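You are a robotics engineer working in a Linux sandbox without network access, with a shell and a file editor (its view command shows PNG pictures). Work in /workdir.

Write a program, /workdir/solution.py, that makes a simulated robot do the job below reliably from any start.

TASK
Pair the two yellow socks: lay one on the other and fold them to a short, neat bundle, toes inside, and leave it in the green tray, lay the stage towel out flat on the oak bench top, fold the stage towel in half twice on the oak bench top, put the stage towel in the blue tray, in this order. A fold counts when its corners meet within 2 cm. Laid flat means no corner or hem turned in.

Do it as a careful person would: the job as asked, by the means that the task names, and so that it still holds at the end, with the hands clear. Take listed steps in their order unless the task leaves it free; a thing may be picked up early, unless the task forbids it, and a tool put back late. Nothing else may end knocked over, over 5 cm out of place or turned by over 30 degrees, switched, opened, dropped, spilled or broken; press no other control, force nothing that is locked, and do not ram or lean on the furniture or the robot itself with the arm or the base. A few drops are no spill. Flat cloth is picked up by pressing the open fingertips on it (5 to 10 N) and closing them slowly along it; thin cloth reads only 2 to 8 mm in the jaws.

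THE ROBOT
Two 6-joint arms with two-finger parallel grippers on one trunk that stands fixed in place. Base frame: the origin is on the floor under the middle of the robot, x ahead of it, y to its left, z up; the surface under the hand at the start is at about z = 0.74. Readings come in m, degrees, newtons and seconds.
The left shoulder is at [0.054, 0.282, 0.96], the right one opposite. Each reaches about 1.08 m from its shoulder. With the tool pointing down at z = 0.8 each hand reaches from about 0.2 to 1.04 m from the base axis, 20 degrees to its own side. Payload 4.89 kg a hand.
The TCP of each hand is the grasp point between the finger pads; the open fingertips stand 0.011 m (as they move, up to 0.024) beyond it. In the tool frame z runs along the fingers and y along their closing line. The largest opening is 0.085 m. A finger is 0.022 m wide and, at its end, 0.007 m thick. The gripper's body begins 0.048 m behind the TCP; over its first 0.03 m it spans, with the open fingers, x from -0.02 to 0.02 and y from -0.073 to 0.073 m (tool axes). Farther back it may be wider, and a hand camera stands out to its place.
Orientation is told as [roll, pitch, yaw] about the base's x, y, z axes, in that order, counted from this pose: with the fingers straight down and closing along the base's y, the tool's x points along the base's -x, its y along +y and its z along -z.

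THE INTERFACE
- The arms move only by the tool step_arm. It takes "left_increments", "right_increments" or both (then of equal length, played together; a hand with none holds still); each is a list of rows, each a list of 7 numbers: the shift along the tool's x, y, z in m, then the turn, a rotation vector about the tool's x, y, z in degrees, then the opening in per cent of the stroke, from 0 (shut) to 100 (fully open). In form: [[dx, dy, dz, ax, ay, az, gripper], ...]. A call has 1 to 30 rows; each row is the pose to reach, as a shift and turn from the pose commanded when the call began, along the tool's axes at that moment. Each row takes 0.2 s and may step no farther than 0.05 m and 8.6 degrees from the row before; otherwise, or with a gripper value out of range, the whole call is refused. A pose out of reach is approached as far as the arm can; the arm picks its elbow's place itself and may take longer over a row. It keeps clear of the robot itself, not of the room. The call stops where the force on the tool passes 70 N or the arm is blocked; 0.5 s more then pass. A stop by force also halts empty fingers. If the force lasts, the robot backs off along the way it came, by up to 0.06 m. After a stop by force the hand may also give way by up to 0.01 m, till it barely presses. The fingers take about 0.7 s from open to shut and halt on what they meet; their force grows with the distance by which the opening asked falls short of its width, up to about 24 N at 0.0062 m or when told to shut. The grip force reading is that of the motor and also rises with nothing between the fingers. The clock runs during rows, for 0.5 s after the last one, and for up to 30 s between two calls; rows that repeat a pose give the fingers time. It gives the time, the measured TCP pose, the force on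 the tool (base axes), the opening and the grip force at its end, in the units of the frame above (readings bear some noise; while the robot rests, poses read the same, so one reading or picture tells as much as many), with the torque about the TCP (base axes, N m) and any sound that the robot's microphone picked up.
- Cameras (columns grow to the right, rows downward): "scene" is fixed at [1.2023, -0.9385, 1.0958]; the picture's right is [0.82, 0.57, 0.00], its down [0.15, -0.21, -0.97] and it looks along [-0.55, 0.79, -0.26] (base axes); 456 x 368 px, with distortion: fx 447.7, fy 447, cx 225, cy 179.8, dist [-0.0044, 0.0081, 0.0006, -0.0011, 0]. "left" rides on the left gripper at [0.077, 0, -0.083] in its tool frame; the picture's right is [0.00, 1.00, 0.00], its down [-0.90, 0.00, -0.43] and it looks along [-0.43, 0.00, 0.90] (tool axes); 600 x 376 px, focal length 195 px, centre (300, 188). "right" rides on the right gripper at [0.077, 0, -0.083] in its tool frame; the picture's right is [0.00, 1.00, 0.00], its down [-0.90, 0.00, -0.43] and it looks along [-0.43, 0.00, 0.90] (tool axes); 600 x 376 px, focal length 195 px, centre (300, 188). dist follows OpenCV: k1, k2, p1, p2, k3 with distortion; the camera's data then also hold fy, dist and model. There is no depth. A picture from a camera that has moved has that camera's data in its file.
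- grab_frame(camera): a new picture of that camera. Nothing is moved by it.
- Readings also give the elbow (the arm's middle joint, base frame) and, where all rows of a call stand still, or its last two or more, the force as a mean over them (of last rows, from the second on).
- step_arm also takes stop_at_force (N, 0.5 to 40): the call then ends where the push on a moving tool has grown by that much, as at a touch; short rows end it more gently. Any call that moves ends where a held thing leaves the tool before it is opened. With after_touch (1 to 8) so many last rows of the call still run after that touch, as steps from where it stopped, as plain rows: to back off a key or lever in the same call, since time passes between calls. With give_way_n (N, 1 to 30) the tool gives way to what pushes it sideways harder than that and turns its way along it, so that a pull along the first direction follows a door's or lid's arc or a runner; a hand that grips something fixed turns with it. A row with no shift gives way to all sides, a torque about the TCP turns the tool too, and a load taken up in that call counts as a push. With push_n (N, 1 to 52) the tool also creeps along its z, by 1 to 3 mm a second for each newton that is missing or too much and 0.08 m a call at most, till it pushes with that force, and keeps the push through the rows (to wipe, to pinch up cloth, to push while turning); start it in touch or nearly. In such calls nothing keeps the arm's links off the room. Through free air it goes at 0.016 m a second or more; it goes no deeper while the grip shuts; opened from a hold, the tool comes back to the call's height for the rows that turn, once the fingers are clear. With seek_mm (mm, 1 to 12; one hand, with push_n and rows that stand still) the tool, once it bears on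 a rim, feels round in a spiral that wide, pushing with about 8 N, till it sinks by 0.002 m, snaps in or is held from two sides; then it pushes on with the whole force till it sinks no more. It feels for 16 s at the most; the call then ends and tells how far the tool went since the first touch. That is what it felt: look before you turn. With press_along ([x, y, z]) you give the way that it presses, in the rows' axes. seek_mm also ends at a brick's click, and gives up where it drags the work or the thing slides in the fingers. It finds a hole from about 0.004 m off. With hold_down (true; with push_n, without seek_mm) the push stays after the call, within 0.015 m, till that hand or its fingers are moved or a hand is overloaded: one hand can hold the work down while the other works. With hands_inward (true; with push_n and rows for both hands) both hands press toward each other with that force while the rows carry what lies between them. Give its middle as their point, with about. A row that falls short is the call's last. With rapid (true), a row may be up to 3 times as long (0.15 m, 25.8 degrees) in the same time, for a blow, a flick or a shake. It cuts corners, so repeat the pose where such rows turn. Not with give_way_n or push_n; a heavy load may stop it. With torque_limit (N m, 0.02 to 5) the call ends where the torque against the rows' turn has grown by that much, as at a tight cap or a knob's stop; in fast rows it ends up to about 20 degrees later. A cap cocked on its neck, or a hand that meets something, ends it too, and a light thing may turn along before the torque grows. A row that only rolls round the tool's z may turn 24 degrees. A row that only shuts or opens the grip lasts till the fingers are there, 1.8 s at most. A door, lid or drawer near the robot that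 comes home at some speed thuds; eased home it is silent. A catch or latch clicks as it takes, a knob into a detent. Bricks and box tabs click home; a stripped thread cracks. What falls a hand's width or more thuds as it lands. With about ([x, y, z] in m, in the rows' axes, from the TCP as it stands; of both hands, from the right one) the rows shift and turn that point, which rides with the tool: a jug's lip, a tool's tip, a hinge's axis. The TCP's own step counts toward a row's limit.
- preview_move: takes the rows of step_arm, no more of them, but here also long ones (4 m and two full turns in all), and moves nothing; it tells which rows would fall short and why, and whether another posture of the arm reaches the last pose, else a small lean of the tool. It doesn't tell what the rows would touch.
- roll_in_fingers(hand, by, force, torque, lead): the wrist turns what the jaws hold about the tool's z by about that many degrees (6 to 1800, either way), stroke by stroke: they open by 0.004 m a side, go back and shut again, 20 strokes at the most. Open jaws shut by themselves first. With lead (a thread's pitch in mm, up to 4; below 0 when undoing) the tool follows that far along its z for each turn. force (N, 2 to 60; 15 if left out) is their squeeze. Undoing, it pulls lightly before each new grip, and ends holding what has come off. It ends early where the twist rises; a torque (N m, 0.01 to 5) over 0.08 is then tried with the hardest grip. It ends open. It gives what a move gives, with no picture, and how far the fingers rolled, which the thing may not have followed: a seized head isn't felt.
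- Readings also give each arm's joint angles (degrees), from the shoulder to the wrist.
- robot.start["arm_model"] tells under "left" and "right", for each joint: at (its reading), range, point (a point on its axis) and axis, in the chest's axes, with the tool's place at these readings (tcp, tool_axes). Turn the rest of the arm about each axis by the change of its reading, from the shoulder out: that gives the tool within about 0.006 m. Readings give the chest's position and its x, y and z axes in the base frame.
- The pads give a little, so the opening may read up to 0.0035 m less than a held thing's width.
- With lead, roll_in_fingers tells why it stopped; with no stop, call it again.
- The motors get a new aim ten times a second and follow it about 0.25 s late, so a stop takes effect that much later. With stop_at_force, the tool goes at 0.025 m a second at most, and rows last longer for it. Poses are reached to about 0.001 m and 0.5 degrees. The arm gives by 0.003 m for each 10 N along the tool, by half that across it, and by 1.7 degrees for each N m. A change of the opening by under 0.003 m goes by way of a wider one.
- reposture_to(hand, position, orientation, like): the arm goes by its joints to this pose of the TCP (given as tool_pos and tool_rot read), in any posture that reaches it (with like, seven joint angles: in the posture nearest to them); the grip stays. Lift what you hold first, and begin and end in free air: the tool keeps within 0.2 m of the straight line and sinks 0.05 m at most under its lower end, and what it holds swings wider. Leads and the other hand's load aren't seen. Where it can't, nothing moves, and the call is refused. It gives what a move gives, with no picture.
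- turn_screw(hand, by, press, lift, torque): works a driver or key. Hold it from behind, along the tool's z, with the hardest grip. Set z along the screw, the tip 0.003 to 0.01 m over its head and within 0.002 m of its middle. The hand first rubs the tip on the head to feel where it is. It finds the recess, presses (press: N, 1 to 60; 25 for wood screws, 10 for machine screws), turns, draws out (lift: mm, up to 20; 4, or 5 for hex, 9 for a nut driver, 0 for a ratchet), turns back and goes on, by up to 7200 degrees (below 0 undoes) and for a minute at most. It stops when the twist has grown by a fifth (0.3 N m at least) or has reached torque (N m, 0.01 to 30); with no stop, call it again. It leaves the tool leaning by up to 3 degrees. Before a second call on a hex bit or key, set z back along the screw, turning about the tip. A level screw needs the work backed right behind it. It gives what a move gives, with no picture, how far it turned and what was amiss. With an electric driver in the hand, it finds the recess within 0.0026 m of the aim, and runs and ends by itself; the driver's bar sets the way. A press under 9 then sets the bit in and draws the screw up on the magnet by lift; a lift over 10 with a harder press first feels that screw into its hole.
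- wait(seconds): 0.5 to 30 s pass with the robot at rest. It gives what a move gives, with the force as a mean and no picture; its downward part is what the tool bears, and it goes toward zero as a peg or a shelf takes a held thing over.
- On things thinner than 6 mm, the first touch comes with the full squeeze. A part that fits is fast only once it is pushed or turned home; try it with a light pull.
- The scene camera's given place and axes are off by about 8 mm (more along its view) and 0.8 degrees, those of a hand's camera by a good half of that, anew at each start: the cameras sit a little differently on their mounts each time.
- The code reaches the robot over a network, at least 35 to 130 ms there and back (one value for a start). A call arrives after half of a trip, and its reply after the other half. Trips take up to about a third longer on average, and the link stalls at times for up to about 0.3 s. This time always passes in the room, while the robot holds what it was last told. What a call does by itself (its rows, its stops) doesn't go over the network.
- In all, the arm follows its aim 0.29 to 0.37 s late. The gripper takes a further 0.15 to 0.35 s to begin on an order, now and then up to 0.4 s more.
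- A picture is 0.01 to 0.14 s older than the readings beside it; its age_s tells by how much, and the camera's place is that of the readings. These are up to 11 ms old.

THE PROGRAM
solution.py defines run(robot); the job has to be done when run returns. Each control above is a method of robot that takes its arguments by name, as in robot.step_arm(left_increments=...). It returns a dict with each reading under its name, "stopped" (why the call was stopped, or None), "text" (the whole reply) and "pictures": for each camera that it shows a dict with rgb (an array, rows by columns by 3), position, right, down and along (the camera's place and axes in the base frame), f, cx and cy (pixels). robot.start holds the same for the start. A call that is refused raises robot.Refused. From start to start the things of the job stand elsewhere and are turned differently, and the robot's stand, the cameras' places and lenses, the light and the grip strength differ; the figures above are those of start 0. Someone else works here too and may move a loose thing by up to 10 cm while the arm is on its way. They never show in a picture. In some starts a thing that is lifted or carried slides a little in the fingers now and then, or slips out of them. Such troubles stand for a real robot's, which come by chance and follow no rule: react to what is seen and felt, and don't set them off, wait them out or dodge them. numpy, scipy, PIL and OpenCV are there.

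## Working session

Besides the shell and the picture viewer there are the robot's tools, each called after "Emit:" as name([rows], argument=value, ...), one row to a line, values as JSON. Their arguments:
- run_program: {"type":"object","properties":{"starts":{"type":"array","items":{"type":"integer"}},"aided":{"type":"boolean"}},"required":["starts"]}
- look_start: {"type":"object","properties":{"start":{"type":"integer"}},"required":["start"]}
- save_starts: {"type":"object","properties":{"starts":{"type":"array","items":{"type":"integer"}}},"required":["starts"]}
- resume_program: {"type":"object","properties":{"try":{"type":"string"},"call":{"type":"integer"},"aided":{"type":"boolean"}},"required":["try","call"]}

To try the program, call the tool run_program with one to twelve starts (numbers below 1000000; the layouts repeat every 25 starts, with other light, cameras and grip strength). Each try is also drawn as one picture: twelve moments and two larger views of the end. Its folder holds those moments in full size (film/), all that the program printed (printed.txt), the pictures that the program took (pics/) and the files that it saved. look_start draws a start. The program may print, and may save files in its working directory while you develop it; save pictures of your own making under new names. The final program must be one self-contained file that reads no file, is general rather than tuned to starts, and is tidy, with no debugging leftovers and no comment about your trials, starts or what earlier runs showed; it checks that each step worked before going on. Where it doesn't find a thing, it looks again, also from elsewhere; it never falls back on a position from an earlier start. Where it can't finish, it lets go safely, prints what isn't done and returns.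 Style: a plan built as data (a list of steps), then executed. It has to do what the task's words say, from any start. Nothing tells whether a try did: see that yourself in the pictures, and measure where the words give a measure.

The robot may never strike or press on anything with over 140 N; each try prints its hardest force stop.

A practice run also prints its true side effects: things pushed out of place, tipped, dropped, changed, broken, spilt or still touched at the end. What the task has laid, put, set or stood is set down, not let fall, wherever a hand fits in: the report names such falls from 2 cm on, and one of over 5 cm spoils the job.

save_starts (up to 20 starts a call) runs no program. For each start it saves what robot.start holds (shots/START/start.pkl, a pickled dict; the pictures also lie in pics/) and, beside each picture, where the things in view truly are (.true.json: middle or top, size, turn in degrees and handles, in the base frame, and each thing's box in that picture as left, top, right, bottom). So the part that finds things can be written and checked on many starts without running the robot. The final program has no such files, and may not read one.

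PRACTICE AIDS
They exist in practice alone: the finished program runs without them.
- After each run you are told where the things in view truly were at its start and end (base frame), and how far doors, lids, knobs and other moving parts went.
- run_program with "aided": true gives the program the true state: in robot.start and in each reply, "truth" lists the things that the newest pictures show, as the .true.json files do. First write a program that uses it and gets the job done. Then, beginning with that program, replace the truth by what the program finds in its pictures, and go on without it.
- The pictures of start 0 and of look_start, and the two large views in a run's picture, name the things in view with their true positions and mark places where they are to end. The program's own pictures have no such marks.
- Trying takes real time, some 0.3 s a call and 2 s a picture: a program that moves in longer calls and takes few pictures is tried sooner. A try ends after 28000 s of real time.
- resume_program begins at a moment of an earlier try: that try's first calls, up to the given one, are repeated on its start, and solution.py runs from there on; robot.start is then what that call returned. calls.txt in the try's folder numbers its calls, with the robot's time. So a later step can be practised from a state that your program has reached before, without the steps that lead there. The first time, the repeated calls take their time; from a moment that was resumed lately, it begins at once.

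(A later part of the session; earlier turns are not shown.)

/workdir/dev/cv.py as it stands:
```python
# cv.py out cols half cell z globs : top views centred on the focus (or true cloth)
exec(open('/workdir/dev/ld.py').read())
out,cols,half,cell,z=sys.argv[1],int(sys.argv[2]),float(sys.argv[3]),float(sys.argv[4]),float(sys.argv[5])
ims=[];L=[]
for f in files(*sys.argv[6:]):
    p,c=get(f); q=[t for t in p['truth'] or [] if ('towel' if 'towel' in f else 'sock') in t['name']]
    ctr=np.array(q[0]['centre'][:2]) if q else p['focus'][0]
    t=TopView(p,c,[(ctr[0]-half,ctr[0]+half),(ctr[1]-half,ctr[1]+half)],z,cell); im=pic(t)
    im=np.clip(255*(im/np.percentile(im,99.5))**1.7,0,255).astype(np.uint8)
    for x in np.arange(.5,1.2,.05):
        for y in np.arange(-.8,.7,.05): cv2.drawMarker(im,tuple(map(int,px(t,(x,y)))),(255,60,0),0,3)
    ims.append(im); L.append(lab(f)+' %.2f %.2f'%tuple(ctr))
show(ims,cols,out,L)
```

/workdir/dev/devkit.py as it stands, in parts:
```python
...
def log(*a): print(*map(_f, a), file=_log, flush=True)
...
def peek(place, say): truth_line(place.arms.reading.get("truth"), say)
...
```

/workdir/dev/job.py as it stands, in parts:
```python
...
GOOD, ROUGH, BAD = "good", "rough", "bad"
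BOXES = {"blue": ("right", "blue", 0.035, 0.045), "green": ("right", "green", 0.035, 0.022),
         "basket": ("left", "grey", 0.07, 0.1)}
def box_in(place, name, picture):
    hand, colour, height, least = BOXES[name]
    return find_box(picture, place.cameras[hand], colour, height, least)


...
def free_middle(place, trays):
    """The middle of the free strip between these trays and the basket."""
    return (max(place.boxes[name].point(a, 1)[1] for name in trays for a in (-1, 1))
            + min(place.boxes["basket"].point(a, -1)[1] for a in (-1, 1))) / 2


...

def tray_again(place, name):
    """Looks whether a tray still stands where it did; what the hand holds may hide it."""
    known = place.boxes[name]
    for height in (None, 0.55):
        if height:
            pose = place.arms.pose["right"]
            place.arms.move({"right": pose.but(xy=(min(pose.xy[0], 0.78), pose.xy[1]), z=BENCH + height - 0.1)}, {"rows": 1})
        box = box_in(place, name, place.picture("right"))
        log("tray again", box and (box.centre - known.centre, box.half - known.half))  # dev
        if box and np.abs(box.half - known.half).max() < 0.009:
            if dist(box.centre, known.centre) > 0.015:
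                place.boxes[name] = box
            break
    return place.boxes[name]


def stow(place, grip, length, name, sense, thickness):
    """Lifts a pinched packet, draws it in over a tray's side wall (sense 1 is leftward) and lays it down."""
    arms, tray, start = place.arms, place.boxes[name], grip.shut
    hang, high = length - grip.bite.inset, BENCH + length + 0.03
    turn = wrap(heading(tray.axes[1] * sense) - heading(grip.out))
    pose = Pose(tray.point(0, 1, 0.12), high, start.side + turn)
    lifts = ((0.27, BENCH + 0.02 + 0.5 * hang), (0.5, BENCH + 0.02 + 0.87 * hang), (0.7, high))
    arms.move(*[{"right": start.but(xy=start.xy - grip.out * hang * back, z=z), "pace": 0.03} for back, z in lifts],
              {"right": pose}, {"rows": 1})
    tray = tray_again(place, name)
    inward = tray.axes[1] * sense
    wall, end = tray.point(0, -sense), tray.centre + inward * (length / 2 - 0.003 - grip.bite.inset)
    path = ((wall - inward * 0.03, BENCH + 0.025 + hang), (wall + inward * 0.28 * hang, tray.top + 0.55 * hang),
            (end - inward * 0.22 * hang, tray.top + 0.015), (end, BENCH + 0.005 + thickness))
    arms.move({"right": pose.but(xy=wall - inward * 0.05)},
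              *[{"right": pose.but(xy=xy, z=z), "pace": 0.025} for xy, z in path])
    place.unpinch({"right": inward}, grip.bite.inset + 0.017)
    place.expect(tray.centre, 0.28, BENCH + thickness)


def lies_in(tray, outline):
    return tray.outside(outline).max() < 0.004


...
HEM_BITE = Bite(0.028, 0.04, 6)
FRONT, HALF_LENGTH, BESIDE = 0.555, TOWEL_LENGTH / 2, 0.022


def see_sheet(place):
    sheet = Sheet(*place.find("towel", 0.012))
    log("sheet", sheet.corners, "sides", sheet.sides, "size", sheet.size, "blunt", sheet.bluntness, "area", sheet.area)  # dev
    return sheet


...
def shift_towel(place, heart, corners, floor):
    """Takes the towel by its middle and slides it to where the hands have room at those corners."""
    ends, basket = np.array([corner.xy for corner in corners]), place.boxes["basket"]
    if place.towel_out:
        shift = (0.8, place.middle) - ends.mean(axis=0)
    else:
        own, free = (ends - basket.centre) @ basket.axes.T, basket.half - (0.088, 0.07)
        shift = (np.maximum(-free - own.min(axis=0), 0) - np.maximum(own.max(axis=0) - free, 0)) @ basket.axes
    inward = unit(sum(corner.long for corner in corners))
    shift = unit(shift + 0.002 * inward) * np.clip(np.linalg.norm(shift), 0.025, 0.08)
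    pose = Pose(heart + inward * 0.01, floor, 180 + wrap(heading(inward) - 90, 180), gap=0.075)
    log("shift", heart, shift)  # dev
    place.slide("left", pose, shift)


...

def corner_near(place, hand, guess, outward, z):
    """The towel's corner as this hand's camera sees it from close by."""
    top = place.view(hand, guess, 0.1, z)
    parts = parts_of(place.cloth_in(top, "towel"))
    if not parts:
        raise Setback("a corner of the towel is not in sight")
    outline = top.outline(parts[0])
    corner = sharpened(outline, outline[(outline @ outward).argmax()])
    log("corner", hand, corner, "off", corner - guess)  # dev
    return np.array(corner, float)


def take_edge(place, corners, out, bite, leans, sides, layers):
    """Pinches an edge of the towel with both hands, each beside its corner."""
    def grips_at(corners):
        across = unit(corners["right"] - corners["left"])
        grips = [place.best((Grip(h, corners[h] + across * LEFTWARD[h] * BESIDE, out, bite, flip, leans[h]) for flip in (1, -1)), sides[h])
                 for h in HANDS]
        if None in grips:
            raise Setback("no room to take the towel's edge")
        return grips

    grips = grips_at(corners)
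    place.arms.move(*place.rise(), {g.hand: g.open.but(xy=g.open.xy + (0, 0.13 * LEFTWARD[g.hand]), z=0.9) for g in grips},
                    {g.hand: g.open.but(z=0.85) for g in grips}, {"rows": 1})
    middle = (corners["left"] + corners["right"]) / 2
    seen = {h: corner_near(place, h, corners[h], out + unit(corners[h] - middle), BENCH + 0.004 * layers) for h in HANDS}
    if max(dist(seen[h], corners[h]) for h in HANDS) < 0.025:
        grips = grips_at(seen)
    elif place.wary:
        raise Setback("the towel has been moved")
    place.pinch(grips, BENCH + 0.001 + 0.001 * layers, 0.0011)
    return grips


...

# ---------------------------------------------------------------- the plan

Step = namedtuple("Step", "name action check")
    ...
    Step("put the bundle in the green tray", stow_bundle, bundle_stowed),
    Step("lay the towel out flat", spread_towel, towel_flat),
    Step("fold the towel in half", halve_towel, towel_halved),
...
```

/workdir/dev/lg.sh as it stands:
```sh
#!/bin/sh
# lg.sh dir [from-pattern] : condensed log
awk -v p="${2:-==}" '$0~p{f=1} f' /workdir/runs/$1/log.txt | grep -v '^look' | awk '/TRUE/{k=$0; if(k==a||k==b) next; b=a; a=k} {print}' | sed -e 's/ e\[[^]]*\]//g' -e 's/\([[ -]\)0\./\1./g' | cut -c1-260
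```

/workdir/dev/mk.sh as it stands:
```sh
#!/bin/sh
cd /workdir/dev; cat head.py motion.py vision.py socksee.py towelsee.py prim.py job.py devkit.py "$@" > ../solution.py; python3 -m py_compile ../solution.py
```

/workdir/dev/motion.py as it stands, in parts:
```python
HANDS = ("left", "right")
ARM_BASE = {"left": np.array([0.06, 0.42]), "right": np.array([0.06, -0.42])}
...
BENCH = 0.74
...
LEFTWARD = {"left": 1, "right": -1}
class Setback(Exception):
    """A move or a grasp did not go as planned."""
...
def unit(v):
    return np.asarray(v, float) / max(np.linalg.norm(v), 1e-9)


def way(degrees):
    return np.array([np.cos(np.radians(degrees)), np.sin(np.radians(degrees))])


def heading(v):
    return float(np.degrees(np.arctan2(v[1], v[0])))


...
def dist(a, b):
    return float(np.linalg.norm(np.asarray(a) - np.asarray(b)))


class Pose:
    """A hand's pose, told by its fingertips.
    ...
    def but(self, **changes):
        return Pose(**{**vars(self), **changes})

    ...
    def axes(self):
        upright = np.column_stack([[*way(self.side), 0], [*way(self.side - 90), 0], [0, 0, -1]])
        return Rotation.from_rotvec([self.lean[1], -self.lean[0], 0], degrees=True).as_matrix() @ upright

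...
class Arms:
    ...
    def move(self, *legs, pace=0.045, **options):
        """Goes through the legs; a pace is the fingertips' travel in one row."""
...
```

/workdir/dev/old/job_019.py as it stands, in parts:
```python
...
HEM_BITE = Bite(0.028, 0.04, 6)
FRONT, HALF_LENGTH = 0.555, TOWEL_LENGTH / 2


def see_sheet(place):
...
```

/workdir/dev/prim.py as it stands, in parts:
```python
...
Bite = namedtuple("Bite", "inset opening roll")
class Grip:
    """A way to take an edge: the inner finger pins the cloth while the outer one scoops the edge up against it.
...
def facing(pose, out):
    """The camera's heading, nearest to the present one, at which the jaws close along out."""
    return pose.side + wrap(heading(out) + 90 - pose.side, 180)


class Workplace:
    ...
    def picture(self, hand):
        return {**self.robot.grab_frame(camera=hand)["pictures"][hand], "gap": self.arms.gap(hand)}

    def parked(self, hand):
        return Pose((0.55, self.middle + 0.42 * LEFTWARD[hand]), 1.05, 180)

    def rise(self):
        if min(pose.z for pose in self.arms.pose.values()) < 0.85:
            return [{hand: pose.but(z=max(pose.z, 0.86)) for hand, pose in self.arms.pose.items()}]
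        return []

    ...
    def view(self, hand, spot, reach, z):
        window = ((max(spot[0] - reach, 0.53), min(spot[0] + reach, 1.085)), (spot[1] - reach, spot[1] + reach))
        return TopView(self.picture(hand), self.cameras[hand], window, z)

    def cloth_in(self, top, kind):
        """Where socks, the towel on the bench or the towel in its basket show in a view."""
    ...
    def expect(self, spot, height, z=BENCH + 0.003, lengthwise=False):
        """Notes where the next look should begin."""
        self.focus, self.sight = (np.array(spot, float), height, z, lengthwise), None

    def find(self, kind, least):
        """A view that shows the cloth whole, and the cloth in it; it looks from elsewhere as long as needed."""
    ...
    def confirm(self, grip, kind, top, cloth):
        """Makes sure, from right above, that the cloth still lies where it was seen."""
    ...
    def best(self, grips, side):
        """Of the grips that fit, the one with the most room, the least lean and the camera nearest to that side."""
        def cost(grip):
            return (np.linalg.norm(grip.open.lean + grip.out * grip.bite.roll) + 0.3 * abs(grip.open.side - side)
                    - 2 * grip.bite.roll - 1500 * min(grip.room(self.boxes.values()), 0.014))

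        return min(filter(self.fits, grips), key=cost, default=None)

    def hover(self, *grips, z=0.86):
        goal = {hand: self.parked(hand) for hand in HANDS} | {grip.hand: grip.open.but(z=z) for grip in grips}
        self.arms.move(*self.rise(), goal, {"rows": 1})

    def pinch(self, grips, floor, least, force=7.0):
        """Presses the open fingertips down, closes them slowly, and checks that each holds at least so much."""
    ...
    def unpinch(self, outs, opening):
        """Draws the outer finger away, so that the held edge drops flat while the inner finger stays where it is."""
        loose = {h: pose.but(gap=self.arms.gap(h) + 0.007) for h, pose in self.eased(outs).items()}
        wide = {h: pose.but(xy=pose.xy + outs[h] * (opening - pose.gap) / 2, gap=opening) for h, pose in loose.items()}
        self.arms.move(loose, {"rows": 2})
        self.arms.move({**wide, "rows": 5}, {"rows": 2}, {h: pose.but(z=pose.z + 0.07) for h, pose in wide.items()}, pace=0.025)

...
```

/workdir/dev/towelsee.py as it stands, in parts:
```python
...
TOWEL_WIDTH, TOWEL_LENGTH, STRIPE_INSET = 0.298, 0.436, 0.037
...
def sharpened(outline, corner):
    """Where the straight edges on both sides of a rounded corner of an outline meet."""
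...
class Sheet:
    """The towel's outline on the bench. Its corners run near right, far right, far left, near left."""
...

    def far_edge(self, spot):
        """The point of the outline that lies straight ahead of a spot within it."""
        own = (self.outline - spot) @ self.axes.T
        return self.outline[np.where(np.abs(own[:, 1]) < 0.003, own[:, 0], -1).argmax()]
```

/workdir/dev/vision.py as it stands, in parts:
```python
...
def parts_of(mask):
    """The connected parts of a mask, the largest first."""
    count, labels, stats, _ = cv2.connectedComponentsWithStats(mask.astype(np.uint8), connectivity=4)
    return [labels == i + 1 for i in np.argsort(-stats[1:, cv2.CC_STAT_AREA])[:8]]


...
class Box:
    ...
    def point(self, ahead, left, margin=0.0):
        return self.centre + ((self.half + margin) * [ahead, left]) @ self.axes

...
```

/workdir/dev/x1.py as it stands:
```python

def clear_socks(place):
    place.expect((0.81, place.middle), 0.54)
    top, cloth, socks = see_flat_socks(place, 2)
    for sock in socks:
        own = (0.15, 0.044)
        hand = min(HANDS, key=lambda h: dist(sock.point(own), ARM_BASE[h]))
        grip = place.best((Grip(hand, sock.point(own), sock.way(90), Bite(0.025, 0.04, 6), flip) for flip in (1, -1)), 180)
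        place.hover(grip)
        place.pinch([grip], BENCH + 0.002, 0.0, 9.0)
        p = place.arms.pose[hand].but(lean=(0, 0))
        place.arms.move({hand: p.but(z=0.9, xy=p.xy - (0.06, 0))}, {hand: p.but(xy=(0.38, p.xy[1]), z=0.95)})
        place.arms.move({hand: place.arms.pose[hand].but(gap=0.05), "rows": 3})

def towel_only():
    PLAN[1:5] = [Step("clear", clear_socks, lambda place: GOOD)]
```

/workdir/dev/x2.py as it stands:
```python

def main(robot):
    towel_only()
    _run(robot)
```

View /workdir/view/a.png

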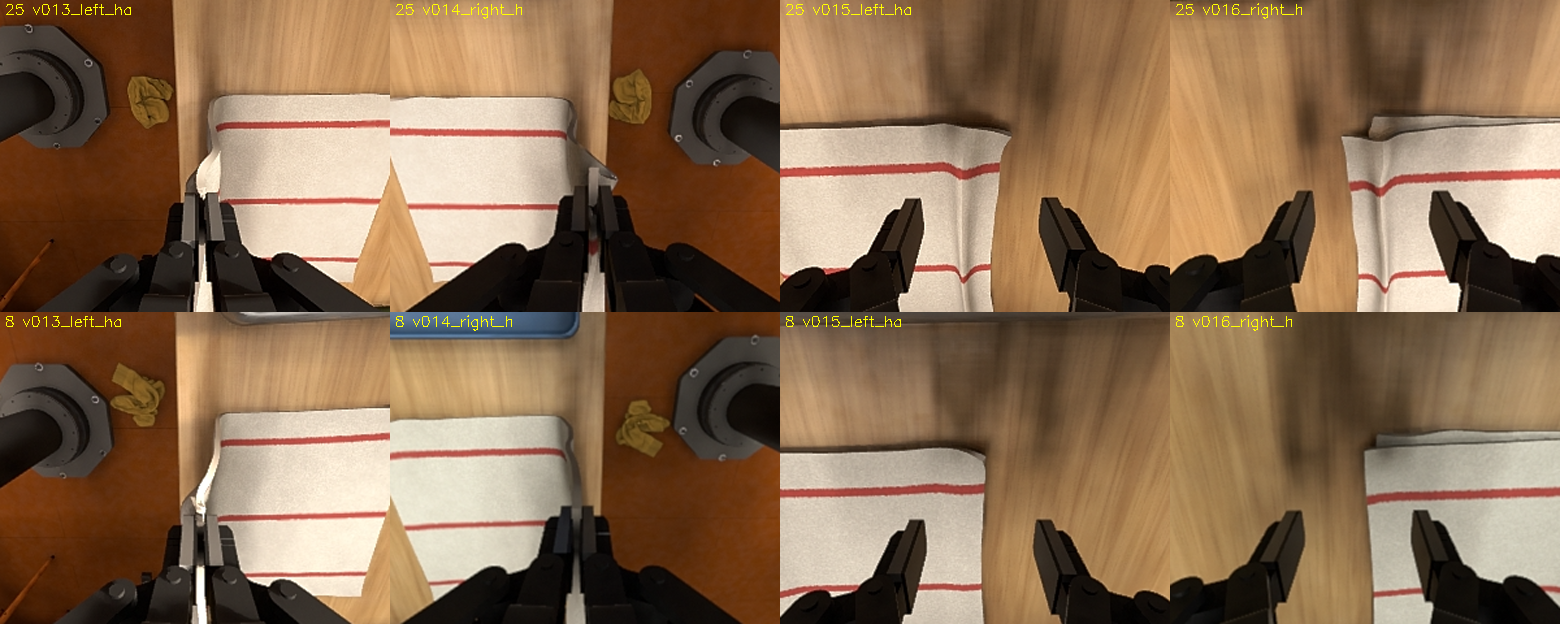

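```bash
cd /workdir/dev; cp job.py old/job_021.py; cp prim.py old/prim_021.py; python3 - <<'E'
import re
s=open('job.py').read()
a=s.index('def take_edge('); b=s.index('# ---------------------------------------------------------------- the plan')
new='''def take_edge(place, corners, out, bite, holds, layers):
    """Pinches an edge of the towel with both hands, each beside its corner."""
    def grips_at(corners):
        across = unit(corners["right"] - corners["left"])
        grips = [place.best((Grip(h, corners[h] + across * LEFTWARD[h] * hold.beside, out, bite, flip, across * hold.lean)
                             for flip in (1, -1)), hold.side) for h, hold in holds.items()]
        if None in grips:
            raise Setback("no room to take the towel's edge")
        return grips

    grips = grips_at(corners)
    place.arms.move(*place.rise(), {g.hand: g.open.but(xy=g.open.xy + (0, 0.13 * LEFTWARD[g.hand]), z=0.9) for g in grips},
                    {g.hand: g.open.but(z=0.85) for g in grips}, {"rows": 1})
    seen = corners_near(place, corners, out, layers)
    if max(dist(seen[h], corners[h]) for h in HANDS) < 0.025:
        grips = grips_at(seen)
    elif place.wary:
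        raise Setback("the towel has been moved")
    place.pinch(grips, BENCH + 0.001 + 0.001 * layers, 0.0011)
    return grips


def peel(place, grips):
    """Lifts a pinched edge a little, and lays it back if one of its layers has stayed behind."""
    arms = place.arms
    low = {grip.hand: arms.pose[grip.hand] for grip in grips}
    arms.move({grip.hand: low[grip.hand].but(xy=low[grip.hand].xy - grip.out * 0.035, z=BENCH + 0.065) for grip in grips},
              {"rows": 1}, pace=0.02)
    for grip in grips:
        top = place.view(grip.hand, grip.edge, 0.05, BENCH + 0.004)
        vacated = top.seen & (np.linalg.norm(top.grid - grip.edge + grip.out * 0.008, axis=-1) < 0.012)
        log("peel", grip.hand, place.cloth_in(top, "towel")[vacated].sum(), vacated.sum())  # dev
        if place.cloth_in(top, "towel")[vacated].sum() > 0.4 * vacated.sum():
            arms.move({hand: pose.but(z=pose.z + 0.004) for hand, pose in low.items()}, pace=0.02)
            place.unpinch({grip.hand: grip.out for grip in grips}, 0.06)
            raise Setback("a layer has stayed behind")


class Bar:
    """Both hands with an edge stretched between them, moved as one."""

    def __init__(self, arms, holds):
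        left, right = (arms.pose[hand] for hand in HANDS)
        self.holds, self.width = holds, dist(left.xy, right.xy) - 0.002
        self.middle, self.turn = (left.xy + right.xy) / 2, heading(left.xy - right.xy) - 90
        self.sides = {hand: facing(arms.pose[hand], way(self.turn)) - self.turn for hand in HANDS}

    def at(self, middle, height, turn):
        leftward = way(turn + 90)
        return {h: Pose(middle + leftward * LEFTWARD[h] * self.width / 2, BENCH + height, self.sides[h] + turn, -leftward * hold.lean)
                for h, hold in self.holds.items()}


def fold_ahead(place, bar, drawn, turn, length, layers):
    """Draws the held edge back to that spot, sees how far the opposite edge has followed, and lays the one on the other."""
    arms, holds, ahead, leftward = place.arms, bar.holds, way(turn), way(turn + 90)
    arms.move(*[bar.at(drawn + ahead * along * length, height * length, turn)
                for along, height in ((0.2, 0.16), (0, 0.12), (0, 0.12), (0.15, 0.22), (0.36, 0.32), (0.36, 0.32))], pace=0.025)
    hands = {hand: pose.xy for hand, pose in bar.at(drawn, 0, turn).items()}
    corners = corners_near(place, {h: hands[h] + ahead * (length - 0.03) + leftward * LEFTWARD[h] * holds[h].beside for h in HANDS},
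                           ahead, layers)
    tabs = {h: float(np.clip(length - 0.006 - (corners[h] - hands[h]) @ ahead, 0.01, 0.06)) for h in HANDS}
    turn = heading(corners["left"] - corners["right"]) - 90
    middle = sum(corners[h] - way(turn + 90) * LEFTWARD[h] * holds[h].beside for h in HANDS) / 2
    start = dict(arms.pose)
    goal = {h: pose.but(xy=pose.xy - way(turn) * tabs[h]) for h, pose in bar.at(middle, 0.005 + 0.009 * layers, turn).items()}
    arms.move(*[{h: start[h].toward(goal[h], down).but(xy=start[h].toward(goal[h], along).xy) for h in HANDS}
                for along, down in ((0.4, 0.3), (0.75, 0.7), (0.93, 0.93), (1, 1))], pace=0.02)
    peek(place, "held")  # dev
    place.unpinch({hand: way(turn) for hand in HANDS}, max(tabs.values()) + 0.03)
    peek(place, "released")  # dev
    after = corners_near(place, corners, ahead, 2 * layers + 1)  # dev
    log("RESULT", layers, {h: [tabs[h], (after[h] - corners[h]) @ ahead, (after[h] - corners[h]) @ leftward] for h in HANDS})  # dev
    arms.move({h: p.but(xy=p.xy + (0, 0.12 * LEFTWARD[h]), z=0.9) for h, p in arms.pose.items()})
    place.expect(middle - ahead * length / 4, 0.33, BENCH + 0.002 + 0.005 * layers)


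def halve_towel(place):
    """Takes the near edge, draws the towel to the front of the bench, and lays that edge on the far one."""
    sheet = see_sheet(place)
    holds = {"left": Hold(0.022, 90, 0), "right": Hold(0.022, 270, 0)}
    take_edge(place, {"left": sheet.corners[3], "right": sheet.corners[0]}, -sheet.axes[0], Bite(0.024, 0.038, 6), holds, 1)
    bar, ahead = Bar(place.arms, holds), sheet.axes[0]
    fold_ahead(place, bar, bar.middle - ahead * max(bar.middle[0] - 0.43, 0.09), heading(ahead), TOWEL_LENGTH, 1)


def towel_halved(place):
    excess = see_sheet(place).excess(HALF_LENGTH, TOWEL_WIDTH)
    return GOOD if excess.max() < 0.03 else BAD


def quarter_towel(place):
    """Lifts the halved towel by its right edge, lays it down turned, with its hems toward the tray, and folds it."""
    arms, sheet = place.arms, see_sheet(place)
    holds = {"left": Hold(0.035, 180, 28), "right": Hold(0.022, 180, 0)}
    grips = take_edge(place, {"left": sheet.corners[0], "right": sheet.corners[1]}, -sheet.axes[1], Bite(0.03, 0.045, 12), holds, 2)
    bar, lane = Bar(arms, holds), free_middle(place, ("blue", "green"))
    peel(place, grips)
    over, start = bar.middle + sheet.axes[1] * 0.14, np.array([0.86, lane])
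    arms.move(bar.at(bar.middle + sheet.axes[1] * 0.1, 0.17, bar.turn), bar.at(over, 0.3, bar.turn),
              *[bar.at(over + (start - over) * t, 0.3, bar.turn * (1 - t)) for t in np.arange(1, 7) / 6], {"rows": 3},
              *[bar.at((x, lane), height, 0) for x, height in ((0.83, 0.265), (0.77, 0.21), (0.66, 0.11))], pace=0.03)
    far = np.clip(place.boxes["blue"].centre[0] + TOWEL_WIDTH / 4, 0.74, 0.85)
    fold_ahead(place, bar, np.array([far - TOWEL_WIDTH + 0.035, lane]), 0, TOWEL_WIDTH, 2)


def towel_quartered(place):
    excess = see_sheet(place).excess(TOWEL_WIDTH / 2, HALF_LENGTH)
    return GOOD if excess.max() < 0.035 else BAD


def stow_towel(place):
    """Takes the packet by its four hems, which keeps the corners together, and draws it over the wall of the blue tray."""
    top, cloth = place.find("towel", 0.012)
    sheet = Sheet(top, cloth)
    edge = sheet.right_edge(top.grid[cloth].mean(axis=0))
    grip = place.best((Grip("right", edge, -sheet.axes[1], Bite(0.04, 0.055, roll), flip)
                       for roll, flip in product((18, 13), (1, -1))), 180)
    if not grip:
        raise Setback("no way to take the folded towel")
    place.hover(grip, z=1.05)
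    tray = box_again(place, "blue")
    place.hover(grip)
    place.confirm(grip, "towel", top, cloth)
    place.pinch([grip], BENCH + 0.002, 0.003)
    peel(place, [grip])
    inward, wall = -tray.axes[1], tray.point(0, 1)
    end = tray.centre + inward * (HALF_LENGTH / 2 - grip.bite.inset)
    path = ((wall - inward * 0.04, 0.075), (wall + inward * 0.07, 0.075), (end - inward * 0.015, 0.04), (end, 0.024))
    place.arms.move(*[{"right": Pose(xy, BENCH + height, facing(grip.shut, inward))} for xy, height in path], pace=0.02)
    place.unpinch({"right": inward}, grip.bite.inset + 0.017)
    place.expect(tray.centre, 0.28, BENCH + 0.019)


def towel_stowed(place):
    sheet = see_sheet(place)
    return GOOD if lies_in(place.boxes["blue"], sheet.outline) else BAD


'''
s=s[:a]+new+s[b:]
a=s.index('def corner_near('); b=s.index('def take_edge(')
s=s[:a]+'''def corners_near(place, guesses, out, layers):
    """The corners at both ends of an edge, as each hand's camera sees its own from close by."""
    corners, across = {}, unit(guesses["left"] - guesses["right"])
    for hand, guess in guesses.items():
        top = place.view(hand, guess, 0.1, BENCH + 0.004 * layers)
        parts = parts_of(place.cloth_in(top, "towel"))
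        if not parts:
            raise Setback("a corner of the towel is not in sight")
        outline = top.outline(parts[0])
        corners[hand] = np.array(sharpened(outline, outline[(outline @ (out + across * LEFTWARD[hand])).argmax()]), float)
        log("corner", hand, corners[hand], "off", corners[hand] - guess)  # dev
    return corners


'''+s[b:]
s=s.replace('''FRONT, HALF_LENGTH, BESIDE = 0.555, TOWEL_LENGTH / 2, 0.022
''','''FRONT, HALF_LENGTH = 0.555, TOWEL_LENGTH / 2
Hold = namedtuple("Hold", "beside side lean")
''')
a=s.index('def tray_again('); b=s.index('def stow(')
s=s[:a]+'''def box_again(place, name):
    """Looks whether a box still stands where it did; what the hand holds may hide it."""
    known, hand = place.boxes[name], BOXES[name][0]
    for height in (None, 0.55):
        if height:
            pose = place.arms.pose[hand]
            place.arms.move({hand: pose.but(xy=(min(pose.xy[0], 0.78), pose.xy[1]), z=BENCH + height - 0.1)}, {"rows": 1})
        box = box_in(place, name, place.picture(hand))
        log("box again", name, box and (box.centre - known.centre, box.half - known.half))  # dev
        if box and np.abs(box.half - known.half).max() < 0.009:
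            if dist(box.centre, known.centre) > 0.015:
                place.boxes[name] = box
            break
    return place.boxes[name]


def draw_basket(place):
    """Draws the basket a little nearer by its wall if the right hand could not work in its near corner."""
    arms = place.arms
    arms.move(*place.rise(), {"left": Pose((0.8, place.boxes["basket"].centre[1]), 1.22), "right": place.parked("right")}, {"rows": 1})
    basket = box_again(place, "basket")
    toward = ARM_BASE["right"] - basket.point(-1, -1)
    shift = unit(toward) * min(np.linalg.norm(toward) - 0.845, 0.04)
    log("basket", np.linalg.norm(toward))  # dev
    if shift @ unit(toward) < 0.012:
        return
    held = Pose(basket.point(-0.55, -1, -0.003), basket.top - 0.022, 180 + heading(basket.axes[0]))
    there = held.but(xy=held.xy + shift)
    arms.move({"left": held.but(z=0.86, gap=0.045)}, {"left": held.but(gap=0.045), "pace": 0.02}, {"left": held, "rows": 5}, {"rows": 2})
    if not arms.holds("left"):
        raise Setback("the basket's wall was missed")
    arms.move({"left": there, "pace": 0.01}, {"rows": 1}, {"left": there.but(gap=0.04), "rows": 3}, {"rows": 2},
              {"left": there.but(z=0.87, gap=0.04)})
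    basket.centre = basket.centre + shift


'''+s[b:]
s=s.replace('tray = tray_again(place, name)','tray = box_again(place, name)')
s=s.replace('''np.clip(np.linalg.norm(shift), 0.025, 0.08)''','''np.clip(1.4 * np.linalg.norm(shift), 0.03, 0.09)''')
s=s.replace('''    Step("lay the towel out flat",''','''    Step("bring the basket within reach", draw_basket, boxes_known),
    Step("lay the towel out flat",''')
open('job.py','w').write(s)
t=open('towelsee.py').read()
a=t.index('    def far_edge')
t=t[:a]+'''    def right_edge(self, spot):
        """The point of the outline that lies straight to the right of a spot within it."""
        own = (self.outline - spot) @ self.axes.T
        return self.outline[np.where(np.abs(own[:, 0]) < 0.003, own[:, 1], 1).argmin()]
'''
open('towelsee.py','w').write(t)
E
./mk.sh x1.py x2.py
```

```text
(no output)
```

Emit:
run_program(starts=[13,25,2,12], aided=true)

```text
start 13: the program crashed; ended at 159 s after 73 calls; force stops 0; side effects: gig sock on the floor; gig sock on the floor; stage towel is still touched; picture: runs/022_start13/film.png
truly, at the start (base frame, m): green tray inside top [0.93, -0.31, 0.744], turned -83.0 degrees; yellow sock middle [0.89, 0.051, 0.742]; yellow sock middle [0.73, 0.018, 0.743]; stage towel middle [0.809, 0.452, 0.768]; oak bench top top [0.949, -0.1, 0.74], turned -90.0 degrees; blue tray inside top [0.7, -0.359, 0.744], turned -90.0 degrees; grey basket middle [0.855, 0.46, 0.775], turned -90.0 degrees; blue tray middle [0.7, -0.359, 0.757], turned -90.0 degrees
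truly, at the end (base frame, m): green tray inside top [0.93, -0.31, 0.744], turned -83.0 degrees; stage towel middle [0.75, 0.042, 0.765]; oak bench top top [0.949, -0.1, 0.74], turned -90.0 degrees; blue tray inside top [0.7, -0.359, 0.744], turned -90.0 degrees; grey basket middle [0.828, 0.432, 0.775], turned -91.0 degrees; teal t-shirt middle [1.214, 0.232, 0.788]; blue tray middle [0.7, -0.359, 0.757], turned -90.0 degrees; green tray middle [0.93, -0.31, 0.757], turned -83.0 degrees; cream basket middle [1.222, 0.35, 0.78], turned -90.0 degrees
fold the towel in half again: out of reach
Traceback (most recent call last):
  File "solution.py", line 1343, in attempt
    step.action(place)
    ~~~~~~~~~~~^^^^^^^
  File "solution.py", line 1283, in quarter_towel
    arms.move(bar.at(bar.middle + sheet.axes[1] * 0.1, 0.17, bar.turn), bar.at(over, 0.3, bar.turn),
    ~~~~~~~~~^^^^^^^^^^^^^^^^^^^^^^^^^^^^^^^^^^^^^^^^^^^^^^^^^^^^^^^^^^^^^^^^^^^^^^^^^^^^^^^^^^^^^^^
  File "solution.py", line 197, in move
    raise Setback(stopped)
<run_path>.Setback: out of reach

During handling of the above exception, another exception occurred:

Traceback (most recent call last):
  File "solution.py", line 1413, in run
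    globals().get("main", _run)(robot)
    ~~~~~~~~~~~~~~~~~~~~~~~~~~~^^^^^^^
  File "solution.py", line 1433, in main
    _run(robot)
    ~~~~^^^^^^^
  File "solution.py", line 1358, in run
    verdict = attempt(place, step)
  File "solution.py", line 1348, in attempt
    place.let_go()
    ~~~~~~~~~~~~^^
  File "solution.py", line 785, in let_go
    arms.move({h: p.but(xy=p.xy + shift - (0.25, 0), z=high) for h, p in held.items()}
    ~~~~~~~~~^^^^^^^^^^^^^^^^^^^^^^^^^^^^^^^^^^^^^^^^^^^^^^^^^^^^^^^^^^^^^^^^^^^^^^^^^
  File "solution.py", line 197, in move
    raise Setback(stopped)
<run_path>.Setback: out of reach

start 25: the program crashed; ended at 141 s after 71 calls; force stops 0; side effects: gig sock on the floor; gig sock on the floor; stage towel is still touched; picture: runs/022_start25/film.png
truly, at the start (base frame, m): green tray inside top [0.943, -0.358, 0.744], turned -87.0 degrees; yellow sock middle [0.729, 0.008, 0.742]; yellow sock middle [0.891, 0.009, 0.743]; stage towel middle [0.809, 0.403, 0.768]; oak bench top top [0.949, -0.15, 0.74], turned -90.0 degrees; blue tray inside top [0.711, -0.434, 0.744], turned -89.0 degrees
truly, at the end (base frame, m): green tray inside top [0.943, -0.358, 0.744], turned -87.0 degrees; stage towel middle [0.731, 0.02, 0.913]; oak bench top top [0.949, -0.15, 0.74], turned -90.0 degrees
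fold the towel in half again: out of reach
Traceback (most recent call last):
  File "solution.py", line 1343, in attempt
    step.action(place)
    ~~~~~~~~~~~^^^^^^^
  File "solution.py", line 1283, in quarter_towel
    arms.move(bar.at(bar.middle + sheet.axes[1] * 0.1, 0.17, bar.turn), bar.at(over, 0.3, bar.turn),
    ~~~~~~~~~^^^^^^^^^^^^^^^^^^^^^^^^^^^^^^^^^^^^^^^^^^^^^^^^^^^^^^^^^^^^^^^^^^^^^^^^^^^^^^^^^^^^^^^
  File "solution.py", line 197, in move
    raise Setback(stopped)
<run_path>.Setback: out of reach

During handling of the above exception, another exception occurred:

Traceback (most recent call last):
  File "solution.py", line 1413, in run
    globals().get("main", _run)(robot)
    ~~~~~~~~~~~~~~~~~~~~~~~~~~~^^^^^^^
  File "solution.py", line 1433, in main
    _run(robot)
    ~~~~^^^^^^^
  File "solution.py", line 1358, in run
    verdict = attempt(place, step)
  File "solution.py", line 1348, in attempt
    place.let_go()
    ~~~~~~~~~~~~^^
  File "solution.py", line 785, in let_go
    arms.move({h: p.but(xy=p.xy + shift - (0.25, 0), z=high) for h, p in held.items()}
    ~~~~~~~~~^^^^^^^^^^^^^^^^^^^^^^^^^^^^^^^^^^^^^^^^^^^^^^^^^^^^^^^^^^^^^^^^^^^^^^^^^
  File "solution.py", line 197, in move
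    raise Setback(stopped)
<run_path>.Setback: out of reach

start 2: the program ran to its end; ended at 194 s after 99 calls; force stops 0; side effects: gig sock on the floor; gig sock on the floor; picture: runs/022_start2/film.png
truly, at the start (base frame, m): green tray inside top [0.927, -0.47, 0.744], turned -90.0 degrees; yellow sock middle [0.729, -0.099, 0.742]; yellow sock middle [0.89, -0.144, 0.743]; stage towel middle [0.809, 0.303, 0.767]; oak bench top top [0.949, -0.25, 0.74], turned -90.0 degrees; blue tray inside top [0.696, -0.503, 0.744], turned -87.0 degrees; grey basket middle [0.836, 0.304, 0.775], turned -84.0 degrees; blue tray middle [0.696, -0.503, 0.757], turned -87.0 degrees
truly, at the end (base frame, m): yellow sock middle [0.402, -0.055, 0.01]; yellow sock middle [0.415, -0.118, 0.011]; stage towel middle [0.692, -0.503, 0.756]; oak bench top top [0.949, -0.25, 0.74], turned -90.0 degrees; blue tray inside top [0.696, -0.503, 0.744], turned -87.0 degrees; blue tray middle [0.696, -0.503, 0.757], turned -87.0 degrees; grey basket middle [0.836, 0.304, 0.775], turned -84.0 degrees

start 12: the program ran to its end; ended at 194 s after 99 calls; force stops 0; side effects: gig sock on the floor; gig sock on the floor; picture: runs/022_start12/film.png
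truly, at the start (base frame, m): green tray inside top [0.935, -0.39, 0.744], turned -93.0 degrees; yellow sock middle [0.729, -0.053, 0.742]; yellow sock middle [0.891, -0.062, 0.743]; stage towel middle [0.809, 0.352, 0.768]; oak bench top top [0.949, -0.2, 0.74], turned -90.0 degrees; blue tray inside top [0.693, -0.428, 0.744], turned -90.0 degrees; blue tray middle [0.693, -0.428, 0.757], turned -90.0 degrees
truly, at the end (base frame, m): green tray inside top [0.935, -0.39, 0.744], turned -93.0 degrees; yellow sock middle [0.428, -0.042, 0.007]; yellow sock middle [0.388, -0.112, 0.017]; stage towel middle [0.693, -0.426, 0.756]; oak bench top top [0.949, -0.2, 0.74], turned -90.0 degrees; blue tray inside top [0.693, -0.428, 0.744], turned -90.0 degrees; blue tray middle [0.693, -0.428, 0.757], turned -90.0 degrees; grey basket middle [0.848, 0.318, 0.775], turned -88.0 degrees
```

```bash
cd /workdir; for s in 13 25 2 12; do echo "### $s"; dev/lg.sh 022_start$s '== draw' | grep -E 'RESULT|box again|^basket|shift|^grip|TROUBLE|TRUE (released|held)|NOTE|reach' | cut -c1-400; done;  dev/lg.sh 022_start2 '== quarter'; cd dev; python3 cv.py a 4 .17 .0011 .75 '022_start*:halve' '022_start2:quarter,stow_towel' '022_start12:quarter,stow_towel'
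```

```text
### 13
box again basket [[-.0, .001], [-.0, -.002]]
basket .908
VERDICT bring the basket within reach good
grip left .013 [-5.706, -1.854] [.028, .04, 6] 0
shift [.77, .402] [.086, .028]
grip left .022 [-5.026, -5.214] [.028, .04, 6] 0
grip right .005 [7.183, 23.218] [.028, .037, 3] 15
   TRUE held [.727, .015, .747] [[.634, -.144, .746], [.847, -.122, .745], [.824, .171, .745], [.606, .153, .743]] top .768 sides [.214, .294, .219, .298]
   TRUE released [.729, .015, .746] [[.634, -.144, .745], [.846, -.124, .747], [.824, .171, .745], [.606, .153, .743]] top .761 sides [.213, .296, .219, .298]
RESULT 1 {'left': [.03, .008, .003], 'right': [.032, .004, -.004]}
   NOTE ['left hand out of reach, approached as far as the arm can: row 13 (row 13: the arm would meet the other arm; short by .009 m and 5.0 degrees)', 'right hand out of reach, approached as far as the arm can: row 13 (row 13: the arm would meet the other ar
TROUBLE out of reach
   NOTE ['left hand out of reach, approached as far as the arm can: row 12 (row 12: the arm would meet the other arm; short by .03 m and .0 degrees)']
### 25
box again basket [[.001, .001], [.001, -.0]]
basket .851
VERDICT bring the basket within reach good
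grip left .015 [-5.481, -2.44] [.028, .04, 6] 0
shift [.79, .377] [.057, .009]
grip left .012 [-5.706, -1.854] [.028, .04, 6] 0
grip right .005 [9.089, 9.742] [.028, .037, 3] 0
   TRUE held [.737, .003, .747] [[.634, -.154, .744], [.85, -.139, .75], [.844, .153, .747], [.626, .145, .743]] top .771 sides [.217, .292, .218, .299]
   TRUE released [.737, .003, .746] [[.634, -.155, .744], [.85, -.14, .749], [.844, .153, .746], [.626, .145, .743]] top .76 sides [.217, .293, .218, .3]
RESULT 1 {'left': [.023, .012, -.001], 'right': [.018, .01, -.001]}
   NOTE ['left hand out of reach, approached as far as the arm can: row 15 (row 15: the arm would meet the other arm; short by .015 m and 7.0 degrees)', 'right hand out of reach, approached as far as the arm can: row 15 (row 15: the arm would meet the other ar
TROUBLE out of reach
   NOTE ['right hand out of reach, approached as far as the arm can: row 1 (row 1: the arm would meet the other arm; short by .033 m and .0 degrees)']
### 2
box again basket [[.0, -.0], [.0, .0]]
basket .772
VERDICT bring the basket within reach good
grip left .012 [-5.481, -2.44] [.028, .04, 6] 0
shift [.793, .276] [.08, .04]
grip left .034 [-.275, -13.134] [.028, .037, 3] 0
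grip right .014 [5.631, -2.105] [.028, .04, 6] 0
   TRUE held [.734, -.124, .747] [[.632, -.274, .757], [.832, -.27, .748], [.843, .027, .743], [.625, .023, .743]] top .767 sides [.2, .297, .218, .297]
   TRUE released [.736, -.124, .746] [[.631, -.274, .756], [.833, -.271, .754], [.843, .027, .743], [.626, .023, .743]] top .763 sides [.202, .298, .217, .297]
RESULT 1 {'left': [.022, .004, .004], 'right': [.027, -.004, .0]}
   TRUE held [.706, -.117, .753] [[.636, -.225, .752], [.785, -.215, .758], [.775, -.002, .744], [.632, -.011, .745]] top .787 sides [.149, .213, .143, .214]
   TRUE released [.706, -.116, .752] [[.635, -.225, .749], [.794, -.209, .756], [.776, -.002, .743], [.631, -.01, .745]] top .79 sides [.16, .208, .145, .215]
RESULT 2 {'left': [.028, .007, .005], 'right': [.022, .018, .021]}
box again blue None
box again blue [[-.001, -.002], [.0, -.0]]
### 12
box again basket [[-.0, -.0], [-.0, -.0]]
basket .792
VERDICT bring the basket within reach good
grip left .038 [-5.706, -1.854] [.028, .04, 6] 0
shift [.795, .33] [.071, .003]
grip left .027 [-2.984, -.314] [.028, .037, 3] 0
grip right .004 [9.36, 2.675] [.028, .04, 6] 0
   TRUE held [.728, -.056, .747] [[.625, -.208, .745], [.839, -.203, .749], [.833, .091, .743], [.616, .091, .743]] top .769 sides [.214, .294, .217, .299]
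   TRUE released [.728, -.056, .746] [[.625, -.208, .745], [.839, -.203, .75], [.833, .091, .743], [.615, .091, .743]] top .767 sides [.214, .294, .218, .299]
RESULT 1 {'left': [.036, .015, .001], 'right': [.02, -.002, -.002]}
   TRUE held [.717, -.046, .754] [[.64, -.151, .748], [.786, -.145, .761], [.784, .06, .743], [.656, .062, .745]] top .786 sides [.146, .205, .128, .214]
   TRUE released [.718, -.046, .753] [[.64, -.151, .746], [.796, -.146, .758], [.797, .049, .765], [.657, .063, .746]] top .78 sides [.156, .195, .141, .215]
RESULT 2 {'left': [.018, .02, -.025], 'right': [.012, .012, .003]}
box again blue None
box again blue [[-.003, .0], [.0, .0]]
== quarter_towel
sheet [[.623, -.281], [.835, -.272], [.838, .023], [.623, .029]] sides [.213, .295, .215, .31] size [.22, .306] blunt .011 area .065
[132.7 +6] n16   l: [.658, -.272, .85] s181 l[28.0, 13.0] F[-.8, -.2, .2] gap 45.7 r: [.813, -.265, .85] s181 l[-.0, 12.0] F[.1, -.6, .7] gap 44.4
   TRUE  [.736, -.124, .746] [[.631, -.274, .756], [.833, -.271, .754], [.843, .027, .743], [.626, .023, .743]] top .763 sides [.202, .298, .217, .297]
corner left [.639, -.27] off [.015, .011]
corner right [.836, -.268] off [.0, .004]
[134.5 +5] n4   l: [.673, -.262, .746] s181 l[28.0, 12.0] F[-.5, .0, -.5] gap 45.7 r: [.813, -.26, .746] s181 l[-.0, 12.0] F[-.1, .4, -.5] gap 44.4
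[137.4 +14] n11 {'push_n': 7.0}  l: [.673, -.246, .746] s181 l[28.0, 12.0] F[-.8, -2.0, 9.5] gap 7.8 r: [.813, -.245, .746] s181 l[-.0, 12.0] F[.2, -2.1, 7.8] gap 7.0
[139.3 +10] n2   l: [.673, -.246, .758] s181 l[28.0, 12.0] F[-.5, -.8, .6] gap 7.5 r: [.813, -.245, .758] s181 l[-.0, 12.0] F[-.2, .2, .7] gap 5.0
[140.8 +8] n4   l: [.675, -.21, .805] s181 l[28.0, 12.0] F[1.4, .9, .6] gap 7.5 r: [.812, -.21, .805] s181 l[.0, 12.0] F[.3, .8, .3] gap 5.0
   TRUE  [.735, -.119, .759] [[.646, -.222, .82], [.833, -.211, .825], [.841, .023, .743], [.623, .014, .743]] top .828 sides [.187, .234, .218, .237]
peel left 0 111
   TRUE  [.735, -.119, .759] [[.646, -.223, .82], [.833, -.211, .825], [.841, .023, .743], [.623, .014, .743]] top .828 sides [.187, .234, .218, .238]
peel right 0 111
[147.8 +41] n30   l: [.77, -.054, .95] s90 l[-.0, -28.0] F[-.4, .3, .3] gap 2.7 r: [.77, -.189, .95] s90 l[.0, .0] F[.4, .1, -.4] gap 5.0
[149.6 +9] n5   l: [.66, -.054, .85] s90 l[-.0, -28.0] F[-.4, -.4, -.2] gap 2.7 r: [.66, -.189, .85] s90 l[.0, .0] F[-.4, -.1, .2] gap 5.0
[153.5 +25] n16   l: [.611, -.054, .835] s90 l[-.0, -28.0] F[-.6, -.7, .7] gap 2.7 r: [.611, -.189, .835] s90 l[.0, .0] F[.4, -.2, -1.2] gap 5.0
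   TRUE  [.649, -.117, .767] [[.581, -.222, .747], [.77, -.218, .758], [.766, -.003, .743], [.585, -.009, .752]] top .857 sides [.189, .215, .181, .213]
corner left [.768, .002] off [-.004, .021]
corner right [.774, -.219] off [.002, -.008]
[156.6 +21] n10   l: [.742, -.048, .763] s92 l[1.0, -28.0] F[-.2, -.6, .8] gap 2.7 r: [.752, -.183, .763] s92 l[.0, .0] F[-1.4, .6, 1.7] gap 5.0
   TRUE held [.706, -.117, .753] [[.636, -.225, .752], [.785, -.215, .758], [.775, -.002, .744], [.632, -.011, .745]] top .787 sides [.149, .213, .143, .214]
[158.3 +8] n3   l: [.742, -.048, .763] s92 l[1.0, -28.0] F[.4, -.3, .0] gap 9.9 r: [.752, -.183, .763] s92 l[.0, .0] F[.6, .4, .0] gap 11.9
[161.0 +11] n10   l: [.766, -.047, .833] s92 l[1.0, -28.0] F[-.3, -.5, -.3] gap 57.6 r: [.774, -.182, .833] s92 l[.0, .0] F[-.5, -.3, -.1] gap 57.5
   TRUE released [.706, -.116, .752] [[.635, -.225, .749], [.794, -.209, .756], [.776, -.002, .743], [.631, -.01, .745]] top .79 sides [.16, .208, .145, .215]
   TRUE  [.706, -.116, .752] [[.635, -.225, .749], [.794, -.209, .756], [.776, -.002, .743], [.631, -.01, .745]] top .79 sides [.16, .208, .145, .215]
corner left [.775, .007] off [.007, .005]
corner right [.792, -.197] off [.018, .021]
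RESULT 2 {'left': [.028, .007, .005], 'right': [.022, .018, .021]}
[162.9 +4] n4   l: [.766, .073, .9] s92 l[1.0, -28.0] F[.0, .4, .3] gap 57.6 r: [.774, -.302, .9] s92 l[.0, .0] F[.2, .0, -1.3] gap 57.5
[166.2 +6] n13   l: [.55, .297, 1.05] s180 l[.0, .0] F[.5, .5, -.2] gap .2 r: [.721, -.115, .97] s180 l[.0, .0] F[-1.1, -.1, .4] gap .1
find towel [.697, -.115] .33 area .034 cut .0
sheet [[.631, -.23], [.794, -.221], [.776, -.006], [.627, -.008]] sides [.163, .215, .148, .222] size [.163, .22] blunt .013 area .034
VERDICT fold the towel in half again good
== stow_towel
[167.9 +3] n4   l: [.55, .297, 1.05] s180 l[.0, .0] F[.0, .0, -.3] gap .2 r: [.711, -.206, 1.05] s184 l[-1.0, 18.0] F[.0, -.4, .1] gap 55.6
box again blue None
[169.8 +4] n5   r: [.711, -.206, 1.19] s184 l[-1.0, 18.0] F[-.3, -.7, .4] gap 55.6
box again blue [[-.001, -.002], [.0, -.0]]
[172.6 +4] n9   l: [.55, .297, 1.05] s180 l[.0, .0] F[-.5, 1.0, .3] gap .2 r: [.711, -.206, .86] s184 l[-1.0, 18.0] F[-1.2, -.1, .2] gap 55.6
confirm .019 .012
[174.2 +4] n4   r: [.711, -.206, .745] s184 l[-1.0, 18.0] F[.3, -.8, .0] gap 55.6
[177.1 +12] n11 {'push_n': 7.0}  r: [.71, -.187, .745] s184 l[-1.0, 18.0] F[.0, -2.0, 7.6] gap 16.4
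[178.3 +5] n2   r: [.71, -.187, .757] s184 l[-1.0, 18.0] F[.3, -.2, -.1] gap 16.4
[179.8 +6] n4   r: [.708, -.151, .805] s183 l[-1.0, 18.0] F[.3, .7, -.3] gap 16.4
   TRUE  [.706, -.106, .772] [[.651, -.182, .829], [.781, -.18, .827], [.775, -.005, .743], [.63, -.016, .744]] top .847 sides [.13, .175, .145, .167]
peel right 0 111
[185.5 +28] n24   r: [.696, -.573, .764] s183 l[.0, .0] F[.0, .5, .7] gap 16.6
[187.4 +9] n3   r: [.696, -.573, .764] s183 l[.0, .0] F[-.2, .3, .3] gap 23.1
[190.2 +9] n10   r: [.696, -.59, .834] s183 l[.0, .0] F[-1.0, .0, -.3] gap 57.6
[192.0 +3] n5   l: [.55, .297, 1.05] s180 l[.0, .0] F[-.3, -.4, .2] gap .2 r: [.724, -.504, .92] s180 l[.0, .0] F[.4, -.6, .4] gap .0
   TRUE  [.692, -.503, .756] [[.621, -.609, .753], [.779, -.598, .76], [.758, -.389, .751], [.613, -.4, .748]] top .78 sides [.158, .21, .145, .209]
find towel [.692, -.504] .28 area .035 cut .0
sheet [[.616, -.615], [.778, -.603], [.752, -.379], [.608, -.397]] sides [.162, .225, .145, .218] size [.163, .224] blunt .016 area .035
VERDICT put the towel in the blue tray good
[193.8 +3] n5   l: [.55, .297, 1.05] s180 l[.0, .0] F[1.5, .6, -1.3] gap .2 r: [.55, -.543, 1.05] s180 l[.0, .0] F[-.3, -.5, -.5] gap .0
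```

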